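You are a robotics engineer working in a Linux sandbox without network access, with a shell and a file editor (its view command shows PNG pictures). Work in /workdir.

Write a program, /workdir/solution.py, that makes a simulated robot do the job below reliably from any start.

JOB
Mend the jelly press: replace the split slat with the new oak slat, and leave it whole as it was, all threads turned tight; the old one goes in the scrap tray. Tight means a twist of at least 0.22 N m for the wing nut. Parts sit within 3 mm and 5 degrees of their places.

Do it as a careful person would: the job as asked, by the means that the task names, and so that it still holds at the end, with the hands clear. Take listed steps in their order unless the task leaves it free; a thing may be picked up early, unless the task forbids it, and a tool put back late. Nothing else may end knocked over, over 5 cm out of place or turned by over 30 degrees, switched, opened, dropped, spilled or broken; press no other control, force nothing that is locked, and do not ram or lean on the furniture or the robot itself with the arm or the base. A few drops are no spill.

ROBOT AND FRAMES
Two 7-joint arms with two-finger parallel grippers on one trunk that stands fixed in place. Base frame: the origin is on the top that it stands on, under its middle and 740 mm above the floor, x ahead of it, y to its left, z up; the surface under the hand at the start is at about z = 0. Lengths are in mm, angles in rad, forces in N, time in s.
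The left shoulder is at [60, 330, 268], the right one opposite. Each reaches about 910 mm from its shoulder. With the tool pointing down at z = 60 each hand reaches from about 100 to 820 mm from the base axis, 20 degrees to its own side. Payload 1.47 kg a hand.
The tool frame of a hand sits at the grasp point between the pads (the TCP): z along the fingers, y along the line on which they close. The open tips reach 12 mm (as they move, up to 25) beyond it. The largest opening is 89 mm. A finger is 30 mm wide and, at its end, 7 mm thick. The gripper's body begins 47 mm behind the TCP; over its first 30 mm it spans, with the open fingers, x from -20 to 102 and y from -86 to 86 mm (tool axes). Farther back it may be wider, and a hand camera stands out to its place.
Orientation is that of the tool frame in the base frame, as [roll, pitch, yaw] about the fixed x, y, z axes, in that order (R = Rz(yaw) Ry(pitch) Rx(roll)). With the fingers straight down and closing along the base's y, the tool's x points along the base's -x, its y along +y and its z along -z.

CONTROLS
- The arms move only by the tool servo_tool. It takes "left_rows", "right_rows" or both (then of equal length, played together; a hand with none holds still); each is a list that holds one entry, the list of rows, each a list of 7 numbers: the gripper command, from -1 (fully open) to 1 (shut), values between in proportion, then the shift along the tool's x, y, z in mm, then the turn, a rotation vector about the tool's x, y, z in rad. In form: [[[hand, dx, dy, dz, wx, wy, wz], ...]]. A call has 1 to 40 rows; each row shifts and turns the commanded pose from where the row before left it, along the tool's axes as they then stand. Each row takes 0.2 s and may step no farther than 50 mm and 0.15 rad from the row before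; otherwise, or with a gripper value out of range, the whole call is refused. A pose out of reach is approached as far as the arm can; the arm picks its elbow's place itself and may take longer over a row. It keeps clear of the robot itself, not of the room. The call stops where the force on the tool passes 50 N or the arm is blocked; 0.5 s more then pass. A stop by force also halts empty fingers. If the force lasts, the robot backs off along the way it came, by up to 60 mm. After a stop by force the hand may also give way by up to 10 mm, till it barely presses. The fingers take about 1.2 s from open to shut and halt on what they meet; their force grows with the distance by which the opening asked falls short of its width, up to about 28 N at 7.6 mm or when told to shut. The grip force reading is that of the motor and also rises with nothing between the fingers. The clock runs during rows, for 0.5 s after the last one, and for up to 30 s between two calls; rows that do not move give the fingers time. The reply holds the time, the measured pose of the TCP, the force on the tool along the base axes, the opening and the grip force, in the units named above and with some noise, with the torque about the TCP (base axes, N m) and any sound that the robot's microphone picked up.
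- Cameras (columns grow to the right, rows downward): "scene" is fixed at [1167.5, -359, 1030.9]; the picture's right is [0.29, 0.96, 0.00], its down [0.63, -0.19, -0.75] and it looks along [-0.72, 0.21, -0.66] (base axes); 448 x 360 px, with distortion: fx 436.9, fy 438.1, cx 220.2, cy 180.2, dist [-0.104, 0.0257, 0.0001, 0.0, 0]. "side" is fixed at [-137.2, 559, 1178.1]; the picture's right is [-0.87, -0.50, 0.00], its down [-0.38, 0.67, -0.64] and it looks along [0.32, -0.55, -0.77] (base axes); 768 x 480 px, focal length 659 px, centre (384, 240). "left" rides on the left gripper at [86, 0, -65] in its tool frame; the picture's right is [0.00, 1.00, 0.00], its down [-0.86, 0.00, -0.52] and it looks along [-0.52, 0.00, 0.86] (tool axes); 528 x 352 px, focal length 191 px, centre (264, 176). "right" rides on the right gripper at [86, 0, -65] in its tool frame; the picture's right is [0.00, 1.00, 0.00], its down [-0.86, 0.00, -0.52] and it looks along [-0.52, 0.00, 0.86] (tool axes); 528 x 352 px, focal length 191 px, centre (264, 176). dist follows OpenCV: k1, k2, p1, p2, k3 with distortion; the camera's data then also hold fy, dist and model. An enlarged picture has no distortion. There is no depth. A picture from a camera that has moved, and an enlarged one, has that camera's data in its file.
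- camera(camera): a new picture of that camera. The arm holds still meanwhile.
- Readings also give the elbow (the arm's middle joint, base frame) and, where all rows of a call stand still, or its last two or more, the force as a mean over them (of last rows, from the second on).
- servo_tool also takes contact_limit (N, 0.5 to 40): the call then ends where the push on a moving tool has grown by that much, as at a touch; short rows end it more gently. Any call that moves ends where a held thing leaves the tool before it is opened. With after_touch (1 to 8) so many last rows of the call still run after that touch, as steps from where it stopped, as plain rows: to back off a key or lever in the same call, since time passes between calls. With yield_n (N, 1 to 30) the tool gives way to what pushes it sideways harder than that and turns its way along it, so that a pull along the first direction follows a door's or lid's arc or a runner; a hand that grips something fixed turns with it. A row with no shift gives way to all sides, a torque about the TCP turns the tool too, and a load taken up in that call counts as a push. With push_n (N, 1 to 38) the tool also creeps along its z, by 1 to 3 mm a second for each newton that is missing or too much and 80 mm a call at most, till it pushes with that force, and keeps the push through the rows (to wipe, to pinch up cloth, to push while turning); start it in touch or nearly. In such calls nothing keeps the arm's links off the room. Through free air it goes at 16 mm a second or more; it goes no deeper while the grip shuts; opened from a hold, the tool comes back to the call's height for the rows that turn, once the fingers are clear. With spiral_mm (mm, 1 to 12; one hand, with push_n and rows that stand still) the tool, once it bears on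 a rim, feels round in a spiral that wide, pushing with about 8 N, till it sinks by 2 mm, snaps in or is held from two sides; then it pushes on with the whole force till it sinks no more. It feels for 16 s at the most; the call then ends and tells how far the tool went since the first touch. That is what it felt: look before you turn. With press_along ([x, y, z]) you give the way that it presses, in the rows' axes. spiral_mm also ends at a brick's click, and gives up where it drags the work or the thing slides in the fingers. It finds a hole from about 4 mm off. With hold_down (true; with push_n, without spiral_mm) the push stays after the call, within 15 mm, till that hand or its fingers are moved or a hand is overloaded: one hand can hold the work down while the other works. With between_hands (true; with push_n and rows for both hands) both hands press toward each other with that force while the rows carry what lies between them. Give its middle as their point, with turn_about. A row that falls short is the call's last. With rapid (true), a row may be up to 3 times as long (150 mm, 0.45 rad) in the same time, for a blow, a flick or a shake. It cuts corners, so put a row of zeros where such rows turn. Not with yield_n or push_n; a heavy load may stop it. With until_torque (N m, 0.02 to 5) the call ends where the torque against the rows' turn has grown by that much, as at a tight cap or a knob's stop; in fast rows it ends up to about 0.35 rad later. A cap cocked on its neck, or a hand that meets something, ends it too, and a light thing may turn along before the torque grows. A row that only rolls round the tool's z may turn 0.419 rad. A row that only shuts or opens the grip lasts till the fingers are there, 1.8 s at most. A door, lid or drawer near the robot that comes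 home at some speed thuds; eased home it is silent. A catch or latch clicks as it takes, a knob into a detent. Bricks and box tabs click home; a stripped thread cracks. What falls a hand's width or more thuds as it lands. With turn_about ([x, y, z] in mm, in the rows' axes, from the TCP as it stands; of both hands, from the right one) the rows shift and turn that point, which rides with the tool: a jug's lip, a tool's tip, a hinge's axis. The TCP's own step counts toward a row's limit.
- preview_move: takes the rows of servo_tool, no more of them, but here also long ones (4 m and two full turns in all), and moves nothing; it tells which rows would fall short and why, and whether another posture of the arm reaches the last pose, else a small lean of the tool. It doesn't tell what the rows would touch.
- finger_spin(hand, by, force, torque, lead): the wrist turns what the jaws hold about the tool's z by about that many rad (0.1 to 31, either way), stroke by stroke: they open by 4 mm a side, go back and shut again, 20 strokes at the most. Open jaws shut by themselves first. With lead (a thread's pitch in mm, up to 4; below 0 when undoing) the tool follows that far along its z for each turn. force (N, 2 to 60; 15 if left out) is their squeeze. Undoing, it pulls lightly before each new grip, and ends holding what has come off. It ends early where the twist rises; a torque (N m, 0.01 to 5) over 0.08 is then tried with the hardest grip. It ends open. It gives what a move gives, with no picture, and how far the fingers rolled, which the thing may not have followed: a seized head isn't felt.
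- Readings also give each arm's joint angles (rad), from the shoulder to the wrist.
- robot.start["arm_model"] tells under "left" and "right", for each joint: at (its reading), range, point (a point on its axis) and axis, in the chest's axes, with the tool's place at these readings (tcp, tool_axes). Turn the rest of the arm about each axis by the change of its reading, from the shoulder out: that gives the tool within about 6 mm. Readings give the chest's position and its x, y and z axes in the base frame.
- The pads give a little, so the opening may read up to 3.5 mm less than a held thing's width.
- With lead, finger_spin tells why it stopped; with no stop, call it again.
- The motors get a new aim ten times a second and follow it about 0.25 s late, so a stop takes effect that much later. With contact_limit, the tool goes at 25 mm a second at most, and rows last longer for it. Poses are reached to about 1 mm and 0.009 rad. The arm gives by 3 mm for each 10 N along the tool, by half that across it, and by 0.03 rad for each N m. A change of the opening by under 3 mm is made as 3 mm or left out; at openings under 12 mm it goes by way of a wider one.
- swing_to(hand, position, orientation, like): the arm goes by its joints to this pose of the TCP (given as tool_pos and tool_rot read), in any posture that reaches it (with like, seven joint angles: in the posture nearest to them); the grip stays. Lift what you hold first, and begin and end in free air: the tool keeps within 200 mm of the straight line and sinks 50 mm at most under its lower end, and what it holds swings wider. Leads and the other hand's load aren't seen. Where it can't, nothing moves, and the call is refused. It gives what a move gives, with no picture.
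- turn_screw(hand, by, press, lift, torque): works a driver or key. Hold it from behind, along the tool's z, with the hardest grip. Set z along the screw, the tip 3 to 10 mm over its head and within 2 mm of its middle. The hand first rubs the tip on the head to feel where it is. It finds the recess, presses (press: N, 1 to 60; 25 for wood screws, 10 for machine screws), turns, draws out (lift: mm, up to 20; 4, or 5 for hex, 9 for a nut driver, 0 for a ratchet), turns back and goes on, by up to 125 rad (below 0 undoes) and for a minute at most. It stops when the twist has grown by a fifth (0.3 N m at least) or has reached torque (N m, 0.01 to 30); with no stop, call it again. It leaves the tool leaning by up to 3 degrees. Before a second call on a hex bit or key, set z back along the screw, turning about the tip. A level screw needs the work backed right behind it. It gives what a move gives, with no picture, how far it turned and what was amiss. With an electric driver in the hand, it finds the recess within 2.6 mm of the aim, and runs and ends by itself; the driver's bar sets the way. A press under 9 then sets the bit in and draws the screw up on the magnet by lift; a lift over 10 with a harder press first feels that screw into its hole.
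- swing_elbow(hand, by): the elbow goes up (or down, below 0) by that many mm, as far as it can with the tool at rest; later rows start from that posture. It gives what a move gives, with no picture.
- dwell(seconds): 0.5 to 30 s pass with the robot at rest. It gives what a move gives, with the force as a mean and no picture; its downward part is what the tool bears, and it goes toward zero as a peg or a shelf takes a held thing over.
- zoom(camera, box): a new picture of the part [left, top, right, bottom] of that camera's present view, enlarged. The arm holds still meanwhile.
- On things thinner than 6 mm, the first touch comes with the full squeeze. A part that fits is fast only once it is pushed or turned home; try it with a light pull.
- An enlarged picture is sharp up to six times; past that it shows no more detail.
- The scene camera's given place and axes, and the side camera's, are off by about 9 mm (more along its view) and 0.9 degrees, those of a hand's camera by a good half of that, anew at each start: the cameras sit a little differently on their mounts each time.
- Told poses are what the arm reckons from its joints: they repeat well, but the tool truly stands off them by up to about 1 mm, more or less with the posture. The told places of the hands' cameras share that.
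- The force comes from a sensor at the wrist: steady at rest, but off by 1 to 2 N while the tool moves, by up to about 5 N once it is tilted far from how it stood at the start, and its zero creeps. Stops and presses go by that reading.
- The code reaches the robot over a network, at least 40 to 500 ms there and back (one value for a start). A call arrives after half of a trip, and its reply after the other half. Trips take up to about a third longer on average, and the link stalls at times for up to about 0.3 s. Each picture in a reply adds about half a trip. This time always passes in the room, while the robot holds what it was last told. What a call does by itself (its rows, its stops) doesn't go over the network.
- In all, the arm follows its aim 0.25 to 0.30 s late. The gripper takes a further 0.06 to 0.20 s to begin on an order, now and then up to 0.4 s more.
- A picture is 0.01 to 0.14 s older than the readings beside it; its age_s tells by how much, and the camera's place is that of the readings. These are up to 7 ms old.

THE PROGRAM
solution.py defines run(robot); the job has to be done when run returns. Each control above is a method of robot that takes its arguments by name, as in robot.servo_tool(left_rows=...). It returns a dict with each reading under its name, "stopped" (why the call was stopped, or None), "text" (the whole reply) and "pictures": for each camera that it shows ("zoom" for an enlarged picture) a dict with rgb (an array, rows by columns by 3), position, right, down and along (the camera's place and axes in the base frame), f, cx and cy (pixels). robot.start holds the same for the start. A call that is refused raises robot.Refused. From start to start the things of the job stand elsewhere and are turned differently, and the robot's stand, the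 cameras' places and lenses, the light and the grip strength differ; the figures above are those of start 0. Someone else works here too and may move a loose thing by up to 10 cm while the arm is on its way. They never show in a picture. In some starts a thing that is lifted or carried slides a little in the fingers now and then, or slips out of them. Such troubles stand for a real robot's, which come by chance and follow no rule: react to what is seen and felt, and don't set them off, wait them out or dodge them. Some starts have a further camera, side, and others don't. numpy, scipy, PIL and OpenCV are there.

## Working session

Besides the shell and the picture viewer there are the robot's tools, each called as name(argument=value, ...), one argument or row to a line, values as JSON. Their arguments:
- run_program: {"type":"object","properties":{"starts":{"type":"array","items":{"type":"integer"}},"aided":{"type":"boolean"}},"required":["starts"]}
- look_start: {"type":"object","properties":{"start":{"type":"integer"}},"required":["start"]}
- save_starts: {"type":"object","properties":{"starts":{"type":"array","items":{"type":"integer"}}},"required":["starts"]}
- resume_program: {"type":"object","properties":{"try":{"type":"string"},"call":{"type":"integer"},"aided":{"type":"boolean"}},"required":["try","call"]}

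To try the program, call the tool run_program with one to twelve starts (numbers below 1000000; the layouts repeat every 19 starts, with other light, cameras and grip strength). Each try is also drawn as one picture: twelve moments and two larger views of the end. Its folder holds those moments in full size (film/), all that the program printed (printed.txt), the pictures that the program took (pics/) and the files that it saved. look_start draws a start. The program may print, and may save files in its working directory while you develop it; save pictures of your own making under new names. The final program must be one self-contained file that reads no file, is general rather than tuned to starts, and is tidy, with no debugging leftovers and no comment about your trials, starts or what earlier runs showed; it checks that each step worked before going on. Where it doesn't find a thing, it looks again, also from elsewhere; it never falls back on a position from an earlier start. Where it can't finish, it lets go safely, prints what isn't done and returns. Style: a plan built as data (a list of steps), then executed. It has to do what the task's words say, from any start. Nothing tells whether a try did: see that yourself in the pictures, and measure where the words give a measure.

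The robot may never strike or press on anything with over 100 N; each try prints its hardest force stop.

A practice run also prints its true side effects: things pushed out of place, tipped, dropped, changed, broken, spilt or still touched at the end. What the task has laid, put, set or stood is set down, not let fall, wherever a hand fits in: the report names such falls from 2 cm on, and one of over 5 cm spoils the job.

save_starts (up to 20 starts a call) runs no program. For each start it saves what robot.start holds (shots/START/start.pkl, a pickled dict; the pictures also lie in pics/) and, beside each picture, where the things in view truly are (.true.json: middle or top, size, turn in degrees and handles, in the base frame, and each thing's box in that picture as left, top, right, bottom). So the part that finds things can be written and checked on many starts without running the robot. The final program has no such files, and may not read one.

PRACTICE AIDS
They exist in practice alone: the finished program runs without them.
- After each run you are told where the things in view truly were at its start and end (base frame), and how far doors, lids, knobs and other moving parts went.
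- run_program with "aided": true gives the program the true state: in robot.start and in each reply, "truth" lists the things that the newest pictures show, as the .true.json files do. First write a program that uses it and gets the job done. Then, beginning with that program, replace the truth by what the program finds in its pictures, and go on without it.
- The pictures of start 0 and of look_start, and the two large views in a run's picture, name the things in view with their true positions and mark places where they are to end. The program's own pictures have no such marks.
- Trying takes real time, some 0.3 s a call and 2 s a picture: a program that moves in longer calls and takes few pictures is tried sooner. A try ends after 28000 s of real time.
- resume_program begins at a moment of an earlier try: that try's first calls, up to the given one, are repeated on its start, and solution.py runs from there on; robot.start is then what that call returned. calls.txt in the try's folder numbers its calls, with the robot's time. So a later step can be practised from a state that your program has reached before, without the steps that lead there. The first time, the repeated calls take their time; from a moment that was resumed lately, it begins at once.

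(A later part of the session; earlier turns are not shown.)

```bash
cd /workdir && cat src/d_vision.py
```

```text
# ---------------------------------------------------------------- vision

class Picture:
    """A picture, its camera's pose as told, and the things known to stand in its way."""

    def __init__(self, data, mount, blockers=()):
        self.rgb = np.asarray(data["rgb"], np.float32)
        self.told = shift(*data["position"])
        self.told[:3, :3] = Rotation.from_matrix(np.c_[data["right"], data["down"], data["along"]]).as_matrix()
        self.camera = self.told @ mount
        self.focal, self.centre = data["f"], np.array([data["cx"], data["cy"]]) - 0.5
        self.size = np.array(self.rgb.shape[1::-1])
        self.blockers = list(blockers)
        smooth = cv2.GaussianBlur(self.rgb, (0, 0), 0.8)
        self.slopes = [cv2.Sobel(smooth, -1, 1 - axis, axis, scale=1 / 8) for axis in (0, 1)]
        self.faint = max(1.2, 2.0 * float(np.median(np.linalg.norm(self.slopes[0], axis=2))))
        self.edge_map, self.mask = functools.cache(self._edge_map), functools.cache(self._mask)

    @property
    def eye(self):
        return self.camera[:3, 3]

    def project(self, points):
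        local = (points - self.eye) @ self.camera[:3, :3]
        return self.centre + self.focal * local[..., :2] / np.maximum(local[..., 2:], 1.0)

    def shows(self, pixels):
        return ((pixels >= 3) & (pixels <= self.size - 4)).all(-1)

    def scale_at(self, point):
        """Pixels for each mm across the line of sight."""
        return self.focal / max((point - self.eye) @ self.camera[:3, 2], 20.0)

    @staticmethod
    def read(image, pixels):
        return cv2.remap(image, pixels.astype(np.float32), None, cv2.INTER_LINEAR, borderMode=cv2.BORDER_REPLICATE)

    def sample(self, layers, points, offsets, layer=0):
        """What a stack of maps of this picture holds at the points, moved by each offset; 0 outside the picture."""
        if not len(points):
            return np.zeros((len(offsets), 0))
        axes, (width, height) = self.camera[:3, :3], self.size
        x, y, z = np.float32((points - self.eye) @ axes).T[:, None] + np.float32(offsets @ axes).T[..., None]
        scale = np.float32(self.focal) / np.maximum(z, 1)
        columns, rows = x * scale + np.float32(self.centre[0]), y * scale + np.float32(self.centre[1])
        columns[(rows < 0) | (rows > height - 1)] = -2
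        return cv2.remap(layers.reshape(-1, width), columns, rows + np.float32(layer * height), cv2.INTER_NEAREST)

    def outline(self, shape, pose, others=(), most=2000):
        """Indices of the shape's edge points that this picture should show, thinned out to most."""
        points = moved(pose, shape.points)
        index = np.flatnonzero(shape.facing(moved(inverse(pose), self.eye)) & self.shows(self.project(points)))
        index = index[np.linspace(0, len(index) - 1, min(len(index), most)).astype(int)]
        return index[in_sight(points[index], self.eye, [*self.blockers, *others, (shape, pose)])]

    def surface(self, shape, pose, others=(), count=300):
        """Points on the shape's surface that this picture should show."""
        points = moved(pose, shape.skin(count))
        points = points[self.shows(self.project(points))]
        return points[in_sight(points, self.eye, [*self.blockers, *others, (shape, pose)])]

    def colours(self, points):
        columns, rows = np.round(self.project(points)).astype(int).T
        return self.rgb[rows, columns]

    def _mask(self, colour):
        return np.float32(colour(self.rgb))

    def trace(self, shape, pose, index):
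        """Those edge points in space and in the picture, and the edges' normals in the picture."""
        points = moved(pose, shape.points[index])
        pixels = self.project(points)
        along = unit(self.project(moved(pose, shape.points[index] + 0.1 * shape.along[index])) - pixels)
        return points, pixels, along[:, ::-1] * [-1, 1]

    def edges_near(self, pixels, normals, reach):
        """Offset along each normal to the likeliest edge within reach, and its weight (0 for none)."""
        steps = np.arange(-np.ceil(reach) - 1, np.ceil(reach) + 1.1, 0.5)
        places = pixels[:, None] + normals[:, None] * steps[:, None]
        dx, dy = (self.read(slope, places) for slope in self.slopes)
        nx, ny = normals[:, 0, None, None], normals[:, 1, None, None]
        across = np.linalg.norm(dx * nx + dy * ny, axis=2)
        lengthwise = np.linalg.norm(dy * nx - dx * ny, axis=2)
        before, here, after = across[:, :-2], across[:, 1:-1], across[:, 2:]
        peak = (here >= before) & (here > after) & (here > self.faint) & (here > 2 * lengthwise[:, 1:-1])
        offset = steps[1:-1] + 0.25 * (after - before) / np.maximum(2 * here - before - after, 1e-6)
        weight = np.where(peak & (np.abs(offset) <= reach), here / (here + 3 * self.faint), 0)
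        best = np.argmax(weight * np.exp(-2 * (np.clip(offset / reach, -1, 1)) ** 2), 1)
        rows = np.arange(len(pixels))
        return np.where(weight[rows, best] > 0, offset[rows, best], 0), weight[rows, best]

    def _edge_map(self, slack):
        """For eight directions, how much more edge runs that way within slack pixels than other ways."""
        dx, dy = self.slopes
        xx, yy, xy = (np.sum(a * b, 2) for a, b in ((dx, dx), (dy, dy), (dx, dy)))
        power, direction = xx + yy, np.arctan2(2 * xy, xx - yy)
        strength = power / (power + (2.5 * self.faint) ** 2)
        disc = cv2.getStructuringElement(cv2.MORPH_ELLIPSE, (2 * slack + 1,) * 2)
        maps = [cv2.dilate(strength * np.maximum(np.cos(direction - k * np.pi / 4), 0) ** 2, disc) for k in range(8)]
        maps = np.float32([cv2.GaussianBlur(layer, (0, 0), 0.4 + 0.4 * slack) for layer in maps])
        return maps - 0.8 * maps.mean(0)


# Of count edge points that should show, share were seen; of those that run the worst-seen way, weakest were.
Fit = namedtuple("Fit", "pose share weakest count")
# A play tells how far a thing may be off: along x, y, z and about them.
ON_LEVEL = (20, 20, 1e-3, 1e-5, 1e-5, 0.3)
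NEARLY_LEVEL = (20, 20, 0.7, 0.003, 0.003, 0.3)
LYING = (20, 20, 2, 0.05, 0.05, 0.3)
IN_SEAT = (1, 1, 1, 0.02, 0.02, 0.3)
FREE = (20, 20, 20, 0.3, 0.3, 0.3)
MOUNT_PLAY = (5, 5, 5, 0.01, 0.01, 0.01)


def edge_equations(picture, shape, pose, index, reach):
    """Edge offsets in mm, their weights, and their slopes by the thing's pose and by the camera's."""
    points, pixels, normals = picture.trace(shape, pose, index)
    scale = picture.scale_at(points.mean(0))
    reach = max(reach * scale, 1.5)
    offset, weight = picture.edges_near(pixels, normals, reach)
    local = moved(inverse(picture.camera), points)
    slope = np.c_[normals, -np.sum(normals * local[:, :2], 1) / local[:, 2]] * picture.focal / local[:, 2:] / scale
    in_space = slope @ picture.camera[:3, :3].T
    by_pose = np.c_[in_space, np.cross(points - pose[:3, 3], in_space)]
    by_camera = -np.c_[slope, np.cross(local, slope)]
    noise = max(0.2, 0.5 / scale) * np.sqrt(max(1, len(index) / 100))
    return offset / scale, weight / (1 + (3 * offset / reach) ** 2) / noise ** 2, by_pose, by_camera


def adjust(pictures, things, plays, reaches, others=(), calibrate=False):
    """Move the (shape, pose) things, each within its play, till their edges lie on the pictures' edges.

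    With calibrate the camera's mount is adjusted as well. Returns the poses and the mount.
    """
    poses = [pose for _, pose in things]
    mount = inverse(pictures[0].told) @ pictures[0].camera
    stiffness = 1 / np.concatenate([*plays, MOUNT_PLAY if calibrate else [1e-9] * 6]) ** 2
    total = np.zeros(len(stiffness))
    for stage, reach in enumerate(reaches):
        if stage % 2 == 0:
            placed = [(shape, pose) for (shape, _), pose in zip(things, poses)]
            seen = [(picture, k, picture.outline(*placed[k], [*placed[:k], *placed[k + 1:], *others]))
                    for picture in pictures for k in range(len(things))]
        for _ in range(3):
            normal, gradient = np.diag(stiffness), -stiffness * total
            for picture, k, index in seen:
                if len(index):
                    offset, weight, *slopes = edge_equations(picture, things[k][0], poses[k], index, reach)
                    slopes, columns = np.hstack(slopes), np.r_[6 * k:6 * k + 6, -6:0]
                    normal[np.ix_(columns, columns)] += (slopes.T * weight) @ slopes
                    gradient[columns] += slopes.T @ (weight * offset)
            step = np.linalg.solve(normal, gradient)
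            total += step
            for k, change in enumerate(step[:-6].reshape(-1, 6)):
                origin = poses[k][:3, 3]
                poses[k] = shift(*(origin + change[:3])) @ turn(*change[3:]) @ shift(*-origin) @ poses[k]
            if calibrate:
                mount = mount @ shift(*step[-6:-3]) @ turn(*step[-3:])
                for picture in pictures:
                    picture.camera = picture.told @ mount
    return poses, mount


def reconcile(pictures, fits, points, guess):
    """One upright pose near the guess, and the camera's mount, that explain the pose fitted to each picture."""
    def unpack(values):
        return guess @ standing(*values[:2], 0, values[2]), shift(*values[3:6]) @ turn(*values[6:])

    def misses(values):
        pose, mount = unpack(values)
        apart = [moved(inverse(picture.told @ mount) @ pose, points) - moved(inverse(picture.camera) @ fit, points)
                 for picture, fit in zip(pictures, fits)]
        return np.r_[np.ravel(apart), values[3:] / MOUNT_PLAY]

    return unpack(least_squares(misses, np.zeros(9), loss="soft_l1", x_scale="jac").x)


def rarity(normals):
    """A matrix that weighs edges by how few others run their way."""
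    return np.linalg.inv(normals.T @ normals + np.eye(2))


def judge(pictures, shape, pose, others=()):
    """How well the shape's visible edge points lie on edges in the pictures."""
    hits = weakest = count = 0
    for picture in pictures:
        index = picture.outline(shape, pose, others)
        if len(index):
            points, pixels, normals = picture.trace(shape, pose, index)
            reach = max(0.4 * picture.scale_at(points.mean(0)), 1.0)
            seen = normals[picture.edges_near(pixels, normals, reach)[1] > 0]
            hits += len(seen)
            weakest += len(index) * np.linalg.eigvals(rarity(normals) @ seen.T @ seen).real.min()
            count += len(index)
    return Fit(pose, hits / (count + 10), weakest / (count + 10), count)


def refine(pictures, shape, pose, play, others=(), reaches=(2.5, 1.5, 0.8, 0.5)):
    return judge(pictures, shape, adjust(pictures, [(shape, pose)], [play], reaches, others)[0][0], others)


def colour_share(pictures, shape, pose, colour, others=(), offsets=np.zeros((1, 3)), count=300):
    """For each of the offsets, the share of the shape's visible surface that would have that colour."""
    matches = np.hstack([picture.sample(picture.mask(colour), picture.surface(shape, pose, others, count), offsets)
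                         for picture in pictures])
    return matches.sum(1) / max(matches.shape[1], 1)


def scan(pictures, shape, poses, places, step, colour=None):
    """(score, pose) for each of the poses shifted to the best of the places, judged by edges within half a step."""
    found = []
    for pose in poses:
        offsets = places[colour_share(pictures, shape, pose, colour, (), places, 80) > 0.2] if colour else places
        if not len(offsets):
            continue
        score, count = np.zeros(len(offsets)), 0
        for picture in pictures:
            index = picture.outline(shape, pose, most=250)
            if len(index):
                points, _, normals = picture.trace(shape, pose, index)
                way = np.round(np.arctan2(normals[:, 1], normals[:, 0]) * 8 / np.pi).astype(int) % 8
                edges = picture.edge_map(round(0.4 * step * picture.scale_at(pose[:3, 3])))
                weights = np.sum(normals @ rarity(normals) * normals, 1) * len(index) / 2
                score += picture.sample(edges, points, offsets, way) @ weights
                count += len(index)
        found.append((score.max() / (count + 20), shift(*offsets[np.argmax(score)]) @ pose))
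    return found


def distinct(found, shape, step, most):
    """The best of the (score, pose) finds, without those that nearly repeat a better one."""
    kept, edges = [], cKDTree(shape.points)
    for score, pose in sorted(found, key=lambda find: -find[0]):
        if len(kept) < most and all(edges.query(moved(inverse(other) @ pose, shape.points[::5]))[0].mean() > 0.6 * step
                                    for _, other in kept):
            kept.append((score, pose))
    return kept


def best_fit(pictures, shape, found, play, step, others=(), colour=None, tries=6):
    """Refine the likeliest of the (score, pose) finds and return the best fit. A doubtful one needs the colour."""
    fits = [Fit(np.eye(4), 0.0, 0.0, 0)]
    for _, pose in distinct(found, shape, step, tries):
        fit = refine(pictures, shape, pose, play, others, (step, 0.6 * step, 1.5, 1.0, 0.6, 0.5))
        if colour is None or fit.weakest > 0.6 or colour_share(pictures, shape, fit.pose, colour, others)[0] > 0.3:
            fits.append(fit)
    return max(fits, key=lambda fit: fit.share + fit.weakest)


def grid(half, step):
    """Level offsets that cover an oblong with these half sides."""
    lines = [np.arange(-np.ceil(side / step - 0.5), np.ceil(side / step - 0.5) + 1) * step
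             for side in np.broadcast_to(half, 2)]
    return np.array([(x, y, 0.0) for x in lines[0] for y in lines[1]])


def turns(points, step, sweep):
    """Turns about the vertical over the sweep, so close that none of the points moves much over a step."""
    radius = np.linalg.norm(points[:, :2], axis=1).max()
    count = 2 * int(sweep * radius / (2.6 * step)) + 1
    return [turn(z=sweep * (k - count // 2) / count) for k in range(count)]
```

```bash
cd /workdir && cat src/e_arm.py
```

```text
# ---------------------------------------------------------------- the arm

SHOULDERS = {"left": np.array([60.0, 330.0]), "right": np.array([60.0, -330.0])}
FULL_OPENING = 89.0
WRIST_LIMIT = 2.9


def pointing(position, yaw):
    """A tool pose with the fingers down; at yaw 0 the camera is on the robot's side."""
    return standing(*position, yaw) @ DOWN


def split_yaw(tool):
    """A tool's orientation as a yaw and the lean that is left."""
    upright = tool @ DOWN
    yaw = np.arctan2(upright[1, 0] - upright[0, 1], upright[0, 0] + upright[1, 1])
    return yaw, rotvec(turn(z=-yaw) @ upright)


class Hand:
    """One arm: its commanded pose (aim), its readings and its moves."""

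    def __init__(self, robot, side):
        self.robot, self.side, self.shoulder = robot, side, SHOULDERS[side]
        self.reply = robot.start
        self.aim = self.pose
        self.opening = FULL_OPENING
        self.least_width = None

    def reading(self, name):
        return np.array(self.reply[f"{self.side}_{name}"], float)

    @property
    def pose(self):
        pose = shift(*self.reading("tool_pos"))
        pose[:3, :3] = Rotation.from_euler("xyz", self.reading("tool_rot")).as_matrix()
        return pose

    @property
    def width(self):
        return float(self.reading("grip_width"))

    @property
    def wrist(self):
        return self.reading("joint angles")[6]

    def bearing(self, tool):
        x, y = tool[:2, 3] - self.shoulder
        return np.arctan2(y, x)

    def distance(self, tool):
        return np.linalg.norm(tool[:2, 3] - self.shoulder)

    def wrist_angle(self, tool):
        """About where the last joint stands when the tool, pointing down, has this pose."""
        return wrap(self.bearing(tool) - split_yaw(tool)[0] - np.pi)

    def reaches(self, tool, nearest=150, farthest=690):
        return nearest < self.distance(tool) < farthest and abs(self.wrist_angle(tool)) < WRIST_LIMIT

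    def vantage(self, point, height, wrist):
        """A tool pose over the point, or as near to that as the arm gets with ease, with the last joint at wrist."""
        offset = np.array([np.clip(point[0], 220 + 0.3 * max(point[1], 0), 430), point[1]]) - self.shoulder
        distance = np.clip(np.linalg.norm(offset), 230, np.sqrt(665 ** 2 - (height - 40) ** 2))
        over = shift(*(self.shoulder + unit(offset) * distance), height)
        return pointing(over[:3, 3], self.bearing(over) - wrist - np.pi)

    def can_follow(self, poses):
        """Whether the arm could go from where it is through these poses."""
        rows = self.rows(self.aim, poses[::-(len(poses) // 40 + 1)][::-1])
        return "short" not in self.robot.preview_move(**{f"{self.side}_rows": [rows]})["text"]

    def line(self, start, goal, step=42.0, swing=0.14):
        """Poses along the straight way, but round the shoulder, turning the way that the wrist allows."""
        (yaw, lean), (last_yaw, last_lean) = split_yaw(start), split_yaw(goal)
        wrist, spin = self.wrist_angle(start), wrap(last_yaw - yaw)
        if start is self.aim:
            wrist = self.wrist + wrap(wrist - self.wrist)
        wrist += self.bearing(goal) - self.bearing(start) - spin
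        if abs(wrist) > np.pi and abs(spin) > 0.02:
            spin += 2 * np.pi * np.sign(wrist)
        way, bend = goal[:3, 3] - start[:3, 3], last_lean - lean

        def between(t):
            pose = standing(*(start[:3, 3] + way * t), yaw + spin * t) @ turn(*(lean + bend * t)) @ DOWN
            shortfall = min(self.distance(start), self.distance(goal), 260) - self.distance(pose)
            return shift(*max(shortfall, 0) * unit(pose[:2, 3] - self.shoulder)) @ pose

        speed = 20 * np.linalg.norm(np.diff([between(t)[:3, 3] for t in np.linspace(0, 1, 21)], axis=0), axis=1).max()
        count = int(np.ceil(max(speed / step - 1e-6, (abs(spin) + np.linalg.norm(bend)) / swing, 1)))
        return [between(t) for t in np.arange(1, count + 1) / count]

    def rows(self, start, poses):
        steps = [inverse(a) @ b for a, b in zip([start, *poses], poses)]
        return [[1 - 2 * self.opening / FULL_OPENING, *step[:3, 3].tolist(), *rotvec(step).tolist()] for step in steps]

    def play(self, poses, **options):
        """Send the tool through the poses. Tells whether it was stopped on the way."""
        for first in range(0, len(poses), 40):
            part = poses[first:first + 40]
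            self.reply = self.robot.servo_tool(**{f"{self.side}_rows": [self.rows(self.aim, part)]}, **options)
            miss = inverse(part[-1]) @ self.pose
            stopped = bool(self.reply["stopped"]) or np.linalg.norm(np.r_[miss[:3, 3] / 8, rotvec(miss) / 0.06]) > 1
            self.aim = self.pose if stopped else part[-1]
            if self.least_width and self.width < self.least_width:
                self.least_width = None
                raise Dropped("it slipped out of the fingers")
            if stopped:
                return True
        return False

    def follow(self, poses):
        """A move through free air."""
        if self.play(poses):
            raise Trouble("the arm was held up on its way")
        if np.linalg.norm((self.aim - self.pose)[:3, 3]) > 3:
            self.trim(1.0)

    def move(self, goal, step=42.0):
        self.follow(self.line(self.aim, goal, step))

    def settle(self, goal, within=0.8):
        """Move to goal, and correct where the tool stays farther off than that."""
        self.move(goal)
        for _ in range(3):
            if np.linalg.norm((goal - self.pose)[:3, 3]) < within:
                break
            self.trim(0.6)
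            self.move(goal)

    def trim(self, share):
        """Take a share of the tool's present error into account in the moves that follow."""
        error = inverse(self.aim) @ self.pose
        self.aim = self.aim @ shift(*(share * error[:3, 3])) @ turn(*(share * rotvec(error)))

    def feel(self, goal, limit, step=4.0):
        """Move toward goal till the push grows by limit. Tells whether it touched something."""
        return self.play(self.line(self.aim, goal, step), contact_limit=limit)

    def rolled(self, angle, rise=0.0, swing=0.4):
        """Poses that turn the tool about its own axis, anticlockwise from above, rising as they turn."""
        count = int(abs(angle) / swing) + 1
        return [self.aim @ shift(z=-rise * t) @ turn(z=-angle * t) for t in np.arange(1, count + 1) / count]

    def roll(self, angle, rise=0.0, swing=0.4, **options):
        return self.play(self.rolled(angle, rise, swing), **options)

    def grip(self, opening):
        self.least_width = None
        if opening != self.opening:
            self.opening = opening
            self.play([self.aim])

    @property
    def twist(self):
        """The torque about the vertical."""
        return self.reading("ft_torque")[2]
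```

```bash
cd /workdir && cat src/f_scene.py
```

```text
# ---------------------------------------------------------------- what is where

class Thing:
    """A thing of the job. It stands free or rides on a carrier: the press base or the hand."""

    def __init__(self, name, kind):
        self.name, self.kind = name, kind
        self.carrier = self.local = None
        self.grip = kind.grips[0] if kind.grips else None

    @property
    def pose(self):
        return self.local if self.carrier is None else self.carrier.pose @ self.local

    @property
    def points(self):
        return moved(self.pose, self.kind.shape.points)

    @property
    def middle(self):
        return moved(self.pose, self.kind.shape.middle)

    @property
    def play(self):
        return NEARLY_LEVEL if tilt_of(self.pose) < 0.05 else LYING

    @property
    def askew(self):
        """Whether its grip is a makeshift one."""
        return self.grip.then is not None

    @property
    def on_wing(self):
        """Whether it is a nut that lies on its side."""
        return self.kind is NUT and abs(self.pose[2, 2]) < 0.6

    @property
    def range(self):
        """(shape, pose) of the room that the thing may take up if somebody has moved it."""
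        radius = np.linalg.norm((self.points - self.middle)[:, :2], axis=1).max()
        return Shape([], [rod(radius + 100, 0, self.points[:, 2].max())]), shift(*self.middle[:2])

    def put(self, pose, carrier=None):
        self.carrier = carrier
        self.local = pose if carrier is None else inverse(carrier.pose) @ pose

    def update(self, pose):
        """Take over a measured pose, turned as nearly as before as the thing's looks allow."""
        if self.local is not None:
            pose = min((pose @ way for way in self.likenesses()), key=lambda p: angle_between(self.pose, p))
        self.put(pose, self.carrier)

    def likenesses(self):
        """The turns about its own z that leave it looking the same."""
        count = self.kind.looks or 24
        return [turn(z=wrap(2 * np.pi * k / count)) for k in range(count)]

    def possible_grips(self):
        """The usual grip, and makeshift ones that stand the thing up or, where that is too great a turn, lay it down."""
        usual = self.kind.grips[0]
        level = turn(z=wrap(np.arctan2(-self.pose[2, 0], self.pose[2, 1]), np.pi) * self.on_wing)
        for plain, way in itertools.product(self.kind.grips, self.likenesses()):
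            grip = plain._replace(pose=level @ way @ plain.pose)
            for lean in {sign * lean for lean in plain.leans for sign in (-1, 1)}:
                if abs(lean) < 90:
                    yield leaned(grip, lean)._replace(then=usual if lean or plain is not usual else None)
                    continue
                rest = self.kind.shape.resting(DOWN @ inverse(leaned(grip, 90 * np.sign(lean)).pose))
                laying = leaned(grip, lean)._replace(rest=rest, then=leaned(grip, 45 * np.sign(lean)))
                yield laying
                if self.on_wing and abs(lean) < 100:
                    yield laying._replace(pose=laying.pose @ turn(z=np.pi / 2), opening=34, width=22)


class Scene:
    def __init__(self):
        self.board, self.base = Thing("board", BOARD), Thing("press", BASE)
        self.tray, self.holder = Thing("scrap tray", TRAY), Thing("slat holder", HOLDER)
        self.yoke, self.collar, self.hoop = Thing("yoke", YOKE), Thing("collar", COLLAR), Thing("hoop", HOOP)
        self.nuts = [Thing("first wing nut", NUT), Thing("second wing nut", NUT)]
        self.slats = [Thing("slat", SLAT) for _ in SLAT_SEATS]
        self.new_slat, self.split_slat = Thing("new slat", SLAT), Thing("split slat", SPLIT_SLAT)
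        self.seats = dict(zip([self.yoke, self.collar, self.hoop, *self.nuts, *self.slats],
                              [YOKE_SEAT, COLLAR_SEAT, HOOP_SEAT, *NUT_SEATS, *SLAT_SEATS]))
        for thing, seat in self.seats.items():
            thing.carrier, thing.local = self.base, seat
        self.things = [self.base, self.tray, self.holder, self.new_slat, self.split_slat, *self.seats]

    @property
    def loose(self):
        """The things that stand by themselves, apart from the press."""
        return [thing for thing in self.things[1:] if thing.carrier is None and thing.local is not None]

    def body(self, thing):
        """The thing's shape together with all that rides on it."""
        riders = [(rider.kind.shape, rider.local) for rider in self.things if rider.carrier is thing]
        return Shape.joined(thing.kind.shape, riders)

    def apart_from(self, *things):
        """(shape, pose) of all other things whose place is known."""
        return [(other.kind.shape, other.pose) for other in self.things
                if other not in things and other.carrier not in things and other.local is not None
                and (other.carrier is not self.base or self.base.local is not None)]

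    def beyond_board(self, points):
        """How far the points lie outside the board's edge; below 0 on the board."""
        return (np.abs(moved(inverse(self.board.pose), points)[..., :2]) - BOARD_HALF).max(-1)

    def ground(self, points):
        return np.where(self.beyond_board(points) < 0, BOARD_TOP, 0.0)

    def grounded(self, pose):
        """The upright pose on the ground under this one."""
        return standing(*pose[:2, 3], self.ground(pose[:3, 3]), yaw_of(pose))

    def seat_of(self, thing):
        return self.base.pose @ self.seats[thing]

    def settle(self, thing, pose):
        """Take over the pose in which a thing was found, and with it whether it is seated, scrapped or loose."""
        thing.update(pose)
        carrier = None
        if thing in self.seats and span(pose, self.seat_of(thing)) < 3 and tilt_of(pose) < 0.1:
            carrier = self.base
        if thing is self.split_slat and np.all(np.abs(moved(inverse(self.tray.pose), thing.middle)) < (54, 44, 26)):
            carrier = self.tray
        thing.put(thing.pose, carrier)


class Relief:
    """The height of whatever stands on the table, widened by a margin."""

    CELL, CORNER, CELLS = 2.0, np.array([-150.0, -850.0]), (500, 800)

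    def __init__(self, scene, solids, margin):
        heights = np.zeros(self.CELLS, np.float32)
        robot = [(Shape([], [rod(85, 0, 330, 12)]), shift(*place)) for place in (*SHOULDERS.values(), (0, 0))]
        triangles = np.concatenate([moved(pose, shape.triangles)
                                    for shape, pose in [(BOARD.shape, scene.board.pose), *robot, *solids]])
        triangles = triangles[np.cross(triangles[:, 1] - triangles[:, 0], triangles[:, 2] - triangles[:, 0])[:, 2] > 0]
        tops = triangles[..., 2].max(1)
        corners = np.round((triangles[..., :2] - self.CORNER) / self.CELL)[..., ::-1].astype(np.int32)
        for k in np.argsort(tops):
            cv2.fillConvexPoly(heights, corners[k], float(tops[k]))
        # The instruction stand and the furniture rise behind the board.
        behind = self.CORNER[0] + self.CELL * np.arange(self.CELLS[0]) - scene.board.points[:, 0].max() - 15
        heights = np.maximum(heights, np.clip(1.8 * behind, 0, 260).astype(np.float32)[:, None])
        width = 2 * int(margin / self.CELL) + 1
        self.heights = cv2.dilate(heights, cv2.getStructuringElement(cv2.MORPH_ELLIPSE, (width, width)))

    def under(self, points):
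        cells = np.clip(np.round((points[..., :2] - self.CORNER) / self.CELL), 0, np.array(self.CELLS) - 1).astype(int)
        return self.heights[cells[..., 0], cells[..., 1]]

    def admits(self, points, ground):
        """Whether all the points are over bare ground or well above what stands there."""
        return np.all(self.under(points) <= np.maximum(points[:, 2] - 10, ground + 1))

    def headroom(self, points):
        """The least height of the points above what stands under them."""
        return (points[..., 2] - self.under(points)).min(-1)


class Eyes:
    """The hand's camera."""

    def __init__(self, robot, hand):
        self.robot, self.hand = robot, hand
        self.mount = np.eye(4)
        self.view = Picture(robot.start["pictures"][hand.side], self.mount)
        self.bracket = inverse(hand.pose) @ self.view.told

    def picture(self, points=None, margin=10.0):
        """The whole view, or the part of it that shows the points, enlarged."""
        if points is None:
            data = self.robot.camera(camera=self.hand.side)["pictures"][self.hand.side]
        else:
            view = self.view
            view.camera = self.hand.pose @ self.bracket @ self.mount
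            pixels = np.clip(view.project(points), 0, view.size)
            low, high = pixels.min(0), pixels.max(0)
            share = (high - low + 2 * margin * view.scale_at(points.mean(0))) / view.size
            half = view.size / 2 * np.clip(share.max(), 1 / 6, 0.99)
            centre = np.clip((low + high) / 2, half, view.size - half)
            box = [int(round(side)) for side in (*(centre - half), *(centre + half))]
            data = self.robot.zoom(camera=self.hand.side, box=box)["pictures"]["zoom"]
        return Picture(data, self.mount, [(hand_shape(self.hand.width), self.hand.pose)])
```

```bash
cd /workdir && sed -n 1,370p src/g_job.py
```

```text
# ---------------------------------------------------------------- the job

GOOD_FIT = 0.45
TRIES = 8
TIGHT = 0.42
STROKE_OPENING = 46.0


class Job:
    def __init__(self, robot):
        self.robot = robot
        self.hand, self.idle_hand = Hand(robot, "right"), Hand(robot, "left")
        self.eyes = Eyes(robot, self.hand)
        self.scene = Scene()
        self.misses = []

    @property
    def held(self):
        return next((thing for thing in self.scene.things if thing.carrier is self.hand), None)

    # ------------------------------------------------------------ getting about

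    def relief(self, margin, *without):
        return Relief(self.scene, self.scene.apart_from(self.hand, *without), margin)

    def route(self, goal):
        """Poses along a low way to a safe height over goal, above the press and wherever loose things may have got to."""
        scene, hand = self.scene, self.hand
        relief = Relief(scene, scene.apart_from(hand) + [thing.range for thing in scene.loose], 14)
        points = hand_points(round(hand.width))
        if self.held:
            points = np.vstack([points, moved(self.held.local, self.held.kind.shape.skin())])
        way = [hand.aim, *hand.line(hand.aim, goal, 10, 0.045)]
        needed = np.array([pose[2, 3] + max(0, 20 - relief.headroom(moved(pose, points))) for pose in way])
        apart = np.abs(np.arange(len(way))[:, None] - np.arange(len(way)))
        levels = (needed - 10 * np.maximum(apart - 3, 0)).max(1)
        way = [raised(pose, level - pose[2, 3]) for pose, level in zip(way, levels)]
        end = raised(goal, needed[-1] - goal[2, 3])
        return [*hand.line(hand.aim, way[0]), *way[3:-1:3], way[-1], *hand.line(way[-1], end)]

    def cross(self, goal):
        self.hand.follow(self.route(goal))

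    def travel(self, goal):
        """Go to goal from above, feeling the last part of the way down."""
        hand = self.hand
        if span(hand.aim, goal) > 8 or angle_between(hand.aim, goal) > 0.1:
            self.cross(goal)
        if hand.aim[2, 3] <= goal[2, 3] + 1:
            hand.move(goal)
        elif hand.feel(goal, 8, 5.0):
            raise Trouble("something stood in the way")

    def can_travel(self, *poses):
        way = self.route(poses[0])
        for pose in poses:
            way += self.hand.line(way[-1], pose)
        return self.hand.can_follow(way)

    def can_come_in(self, tool):
        return self.can_travel(tool @ shift(z=-60), tool)

    def lower(self, goal, limit=3.0, step=1.0):
        """Feel toward goal till something bears the hand twice at the same height. Tells whether it does."""
        for _ in range(4):
            height = self.hand.pose[2, 3]
            if not self.hand.feel(goal, limit, step):
                return False
            if height - self.hand.pose[2, 3] < 1.0:
                break
        return True

    def withdraw(self):
        hand = self.hand
        hand.play(hand.line(hand.aim, raised(hand.aim, max(0, 330 - hand.aim[2, 3]))))

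    # ------------------------------------------------------------ finding things

    def look_at(self, points, wrist, height=300):
        """A picture of the points from above."""
        self.cross(self.hand.vantage(points.mean(0), height, wrist))
        return self.eyes.picture(points, 20)

    def fit_near(self, thing, pictures, play, reach=12.0):
        """Fit the thing, with what rides on it, near where it is thought to be."""
        shape, others, kind = self.scene.body(thing), self.scene.apart_from(thing), thing.kind
        play = play if kind.looks else (*play[:5], 1e-6)
        fit = best_fit(pictures, shape, [(0, thing.pose)], play, 2.0, others, kind.colour)
        if fit.share < 0.62:
            step, pivot = max(reach / 6, 1.0), shift(*thing.middle)
            ways = turns(moved(inverse(pivot) @ thing.pose, shape.points), step, 1.0 if kind.looks else 0)
            found = scan(pictures, shape, [pivot @ way @ inverse(pivot) @ thing.pose for way in ways],
                         grid(reach, step), step)
            fit = max(fit, best_fit(pictures, shape, found, play, step, others, kind.colour, 3), key=lambda f: f.share)
        if kind is SLAT and tilt_of(fit.pose) > 1:
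            fit = max(fit, refine(pictures, shape, fit.pose @ END_FOR_END, play, others), key=lambda f: f.share)
        return fit

    def spot(self, thing, pictures):
        """Update the thing's pose if the pictures show it about where it was. Tells whether they do."""
        grounded = self.scene.grounded(thing.pose)
        if thing in self.scene.loose and tilt_of(thing.pose) < 0.05 and abs(grounded[2, 3] - thing.pose[2, 3]) < 2.5:
            thing.put(grounded)
        fit = self.fit_near(thing, pictures, thing.play)
        if fit.share >= GOOD_FIT:
            thing.update(fit.pose)
        return fit.share >= GOOD_FIT

    def candidates(self, thing, shape, pictures, places, step, tilt=0, spin=0):
        """(score, pose) for the shape resting that way on the ground within 70 mm of the places."""
        scene, found, rest = self.scene, [], shape.resting(turn(x=deg(tilt)) @ turn(z=deg(spin)))
        ways = turns(moved(rest, shape.points), step, 2 * np.pi if tilt else np.pi * bool(thing.kind.looks))
        taken = cKDTree(np.vstack([np.empty((0, 3)), *(moved(pose, other.skin()) for other, pose in scene.apart_from(thing))]))
        for place in places:
            origin = np.r_[place[:2], scene.ground(place)]
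            spots = origin + grid(70, step)
            spots[:, 2] = scene.ground(spots)
            spots = spots[taken.query(spots + moved(rest, shape.middle))[0] > 7]
            poses = [shift(*origin) @ way @ rest for way in ways]
            found += scan(pictures, shape, poses, spots - origin, step, thing.kind.colour)
        return found

    def search(self, thing, pictures, places, step, shape=None):
        """The best fit of the thing standing upright near the places."""
        shape = shape or self.scene.body(thing)
        found = self.candidates(thing, shape, pictures, places, step)
        return best_fit(pictures, shape, found, ON_LEVEL, step, self.scene.apart_from(thing), thing.kind.colour)

    def search_fallen(self, thing, pictures, places, guess):
        """The best fit of a part that may lie any way near the places, or may have come down on its seat."""
        scene, kind, others = self.scene, thing.kind, self.scene.apart_from(thing)
        step = 2.5 if kind is NUT else 3.5
        groups = [self.candidates(thing, kind.shape, pictures, places, step, *rest) for rest in kind.rests]
        if thing in scene.seats:
            offsets = np.vstack([grid(24, step) + height * UP for height in np.arange(0, 40, 4)])
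            spins = turns(kind.shape.points, step, np.pi if kind is NUT else 0.3 * bool(kind.looks))
            poses = [scene.seat_of(thing) @ shift(*kind.shape.middle) @ turn(*tilt) @ spin @ shift(*-kind.shape.middle)
                     for tilt in grid(0.3, 0.15) for spin in spins]
            groups.append(scan(pictures, kind.shape, poses, offsets, step, kind.colour))
        found = [(np.inf, guess), *(find for group in groups for find in distinct(group, kind.shape, step, 5))]
        fit = best_fit(pictures, kind.shape, found, FREE, step, others, kind.colour, 25)
        upright = refine(pictures, kind.shape, scene.grounded(fit.pose), NEARLY_LEVEL, others, (4, 2.5, 1.5, 0.8, 0.5))
        return upright if tilt_of(fit.pose) < 0.15 and upright.share > 0.8 * fit.share > 0 else fit

    def sightings(self, thing, everywhere):
        """Fits of the thing where it was, then round about, then all over the table. A glimpse earns a closer look."""
        scene, last = self.scene, thing.middle
        yield self.fit_near(thing, [self.look_at(thing.points, 0.0)], thing.play)
        areas = sorted(moved(scene.board.pose, grid(BOARD_HALF + 50, 250)), key=lambda area: np.linalg.norm(area - last))
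        for round_, area in enumerate([last, last, *areas * everywhere]):
            places, corners = (np.c_[area[:2] + oblong(half, half), np.full(4, BOARD_TOP)] for half in (60, 120))
            pictures = [self.look_at(corners, wrist) for wrist in ((-1.6, 1.5) if round_ % 2 else (0.0, -2.6))]
            if not thing.kind.grips:
                yield self.search(thing, pictures, places, 3 if thing is scene.holder else 6)
            elif (glimpse := self.search_fallen(thing, pictures, places, thing.pose)).share > 0.25:
                points = moved(glimpse.pose, thing.kind.shape.points)
                pictures = [self.look_at(points, wrist, 220) for wrist in ((0.0, 1.5) if round_ % 2 else (-2.6, -1.0))]
                yield self.search_fallen(thing, pictures, [points.mean(0)], glimpse.pose)

    def find(self, thing, everywhere=True):
        """Look for the thing, and tell whether it was found."""
        scene = self.scene
        for fit in self.sightings(thing, everywhere):
            weakest = 0.25 if thing is scene.split_slat or fit.share > 0.68 else 0.37
            if fit.share > GOOD_FIT and fit.weakest > weakest and fit.count > 80:
                scene.settle(thing, fit.pose)
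                return True
        return False

    def require(self, thing):
        if not self.find(thing):
            raise Lost(f"the {thing.name} was not found")

    def review(self, thing):
        """After a mishap, back off and see anew where everything is."""
        scene = self.scene
        if not self.held:
            self.hand.grip(thing.grip.opening)
        self.withdraw()
        if thing.carrier is None:
            self.require(thing)
        self.require(scene.base)
        if thing.carrier is scene.base:
            self.require(thing)
        for other in scene.loose:
            if other is not thing:
                self.find(other, everywhere=False)

    def overview(self, round_):
        """Two pictures that cover the table, taken from other places in each round."""
        pictures = []
        for place in ([(300, 80), (300, -260)], [(380, -120), (300, 200)], [(240, -60), (380, -380)])[round_]:
            self.withdraw()
            self.hand.move(self.hand.vantage(place, 430, (-2.4, 2.4, 0.0)[round_]))
            pictures.append(self.eyes.picture())
        return pictures

    def survey(self):
        """Find the board and the press, and calibrate the camera on the press."""
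        scene = self.scene
        self.idle_hand.move(pointing((260, 520, 450), 0))
        self.hand.grip(FULL_OPENING)
        for round_ in range(3):
            pictures = self.overview(round_)
            self.find_board(pictures)
            press = self.search(scene.base, pictures, moved(scene.board.pose, grid(BOARD_HALF - 20, 130)), 10)
            if press.count:
                scene.base.put(standing(*press.pose[:3, 3], wrap(yaw_of(press.pose) + np.pi / 2, np.pi) - np.pi / 2))
                if self.calibrate(pictures) and self.find_board(pictures):
                    return
            scene.base.put(None)
        raise Trouble("the press was not found")

    def find_board(self, pictures):
        """Take over the board's likeliest pose. Tells whether the pictures bear it out."""
        ways = [standing(320, -30, 0, -np.pi / 2) @ way for way in turns(BOARD.shape.points, 12, np.pi / 2)]
        found = scan(pictures, BOARD.shape, ways, grid((150, 220), 12), 12)
        fit = best_fit(pictures, BOARD.shape, found, ON_LEVEL, 12, self.scene.apart_from())
        self.scene.board.put(fit.pose)
        return fit.share > GOOD_FIT

    def calibrate(self, overview):
        """Find the camera's true mount from views of the press all round. Tells whether they agree."""
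        base = self.scene.base
        press, pictures, fits = self.scene.body(base), [], []
        poses = [base.pose @ way for way in turns(press.points, 3, 0.4)]
        offsets = np.vstack([grid(45, 3) + height * UP for height in np.arange(-30, 31, 4)])
        for wrist in (-2.35, -0.8, 0.8, 2.35):
            view = [self.look_at(moved(base.pose, press.points), wrist, 320)]
            fit = best_fit(view, press, scan(view, press, poses, offsets, 3), FREE, 3, tries=3)
            pictures += view
            fits.append(refine(view, press, fit.pose, FREE, (), (4, 3, 2, 1)).pose)
        guess, mount = reconcile(pictures, fits, press.skin(30), base.pose)
        for picture in pictures + overview:
            picture.camera = picture.told @ mount
        (pose,), mount = adjust(pictures + overview, [(press, guess)], [(20, 20, 1e-3, 0.005, 0.005, 0.3)],
                                (4, 4, 3, 2, 1.5, 1, 0.7, 0.5), calibrate=True)
        agree = min(judge([picture], press, pose).share for picture in pictures) > GOOD_FIT
        if agree:
            self.eyes.mount = mount
            base.put(pose)
        return agree

    def find_tray(self):
        scene = self.scene
        for round_ in (1, 0, 2):
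            fit = self.search(scene.tray, self.overview(round_), moved(scene.board.pose, grid(BOARD_HALF + 110, 130)), 8)
            if fit.share > GOOD_FIT:
                return scene.tray.put(fit.pose)
        raise Trouble("the scrap tray was not found")

    def find_new_slat(self):
        """The new slat stands in a holder somewhere on the board."""
        scene = self.scene
        both = Shape.joined(SLAT_SHAPE, [(HOLDER.shape, np.eye(4))])
        for wrist, along in itertools.product((2.2, -1.9, 0.8, -0.6), (170, -170)):
            places = moved(scene.board.pose, grid((130, 70), 130) + [along, 0, 0])
            picture = self.look_at(np.concatenate([places + offset for offset in grid(50, 50)]), wrist, 330)
            fit = self.search(scene.new_slat, [picture], places, 3, both)
            if fit.share > 0.52 and fit.count > 100:
                scene.new_slat.put(fit.pose)
                return scene.holder.put(fit.pose)
        raise Trouble("the new slat was not found")

    def find_split_slat(self):
        """The split slat is the grey one among the oak ones."""
        scene = self.scene
        for wrist in (-2.0, 1.0, -0.5, 2.5):
            picture = self.look_at(np.concatenate([slat.points for slat in scene.slats]), wrist, 290)
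            if not self.spot(scene.base, [picture]):
                self.require(scene.base)
                continue
            colours = [picture.colours(picture.surface(SLAT_SHAPE, slat.pose, scene.apart_from(slat)))
                       for slat in scene.slats]
            warmth = [np.median(rgb[:, 0] - rgb[:, 2]) if len(rgb) else np.inf for rgb in colours]
            greyest, second = np.argsort(warmth)[:2]
            if warmth[greyest] < 0.6 * warmth[second]:
                slat = scene.slats.pop(greyest)
                scene.things.remove(slat)
                scene.seats[scene.new_slat] = scene.seats[scene.split_slat] = scene.seats.pop(slat)
                return scene.split_slat.put(slat.pose, scene.base)
        raise Trouble("no slat looked split")

    # ------------------------------------------------------------ taking things

    def best_way(self, thing, pose, grasp):
        """The least turn that leaves the thing, at pose in the press, looking the same and gives the hand room."""
        relief, points = self.relief(4, thing), hand_points(thing.grip.opening)

        def cost(way):
            tool = pose @ way @ grasp
            return (np.linalg.norm(rotvec(way)) + 50 * (not self.hand.reaches(tool))
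                    + max(0, 280 - self.idle_hand.distance(tool @ shift(z=-300))) / 20
                    + max(0, -relief.headroom(moved(tool, points[points[:, 2] < -30]))))

        ways = sorted(thing.likenesses(), key=cost)
        return next((way for way in ways[:12] if self.can_come_in(pose @ way @ grasp)), ways[0])

    def grips_for(self, thing):
        """Grips for a loose thing as it lies: the plainest and roomiest first."""
        relief, floor, options = self.relief(3, thing), thing.points[:, 2].min(), []
        for grip in thing.possible_grips():
            tool, fingers = thing.pose @ grip.pose, hand_points(grip.width)
            lift = max(0, floor + 1.5 - moved(tool, fingers)[:, 2].min())
            tool, tilt, lean = raised(tool, lift), tilt_of(tool @ DOWN), tilt_of(grip.pose @ DOWN)
            if lift > 18 or tilt > deg(62) or moved(grip.rest @ grip.pose, fingers)[:, 2].min() < -11:
                continue
            grip = grip._replace(pose=inverse(thing.pose) @ tool, then=grip.then or (grip if lift > 3.5 else None))
            points = hand_points(grip.opening, tilt > 0.2)
            room = min(relief.headroom(moved(tool @ shift(z=-back), points)) for back in (0, 25, 50))
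            tried = sum(span(tool, other) < 15 and angle_between(tool, other) < 0.5 for other in self.misses)
            cost = (tilt + 2 * lean + 3 * (lean > deg(85)) + (grip.then is not None) * (3 + 4 * abs(tool[2, 1]))
                    + 0.3 * angle_between(grip.pose, thing.grip.pose)
                    + max(0, -1 - room) + 4 * tried + 20 * (not self.hand.reaches(tool)))
            options.append((cost, grip))
        return [grip for _, grip in sorted(options, key=lambda option: option[0])]

    def choose_grip(self, thing):
        if thing.carrier is self.scene.base:
            usual = thing.kind.grips[0] if thing.askew else thing.grip
            thing.grip = usual._replace(pose=self.best_way(thing, thing.pose, usual.pose) @ usual.pose)
            return
        grip = next((grip for grip in self.grips_for(thing)[:16] if self.can_come_in(thing.pose @ grip.pose)), None)
        if grip is None:
            raise Trouble(f"the hand cannot get at the {thing.name}")
        thing.grip = grip

    def standoff(self, thing, height):
        """The pose on the way in to the chosen grip from which the tool is so high over the thing."""
        tool = thing.pose @ thing.grip.pose
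        return tool @ shift(z=-max(thing.points[:, 2].max() + height - tool[2, 3], height / 2))

    def locate(self, thing):
        """Bring the open hand over the thing and see exactly how it stands."""
        for _ in range(3):
            self.choose_grip(thing)
            self.hand.grip(thing.grip.opening)
            self.travel(self.standoff(thing, 50))
            expected = thing.pose
            if not self.spot(thing, [self.eyes.picture(thing.points)]):
                break
            if span(expected, thing.pose) < 4 and angle_between(expected, thing.pose) < 0.5:
                return
        raise Trouble(f"the {thing.name} was not where it had been")

    def close_in(self, thing, tool):
        """From its standoff, bring the open fingers round the thing."""
        clear = tool @ shift(z=(inverse(tool) @ self.standoff(thing, 30))[2, 3])
        self.hand.settle(clear)
        if self.hand.feel(tool, 5, 3.0) and np.linalg.norm((tool - self.hand.pose)[:3, 3]) > (4 if thing.askew else 2.5):
            self.hand.move(clear)
            raise Trouble(f"the fingers met something beside the {thing.name}")

    def squeeze(self, thing):
        hand, opening = self.hand, self.hand.opening
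        hand.grip(0)
        if abs(hand.width - thing.grip.width) > 2.5:
            hand.grip(opening)
            raise Trouble(f"the fingers missed the {thing.name}")

    def hold(self, thing):
        """The thing rides with the hand from now on; the pads have centred it between them."""
        thing.put(thing.pose, self.hand)
        thing.local = shift(y=-moved(thing.local @ thing.grip.pose, PAD * UP)[1]) @ thing.local
        self.hand.least_width = 2.0

    def take(self, thing):
        carrier = thing.carrier
        self.locate(thing)
        self.close_in(thing, thing.pose @ thing.grip.pose)
```

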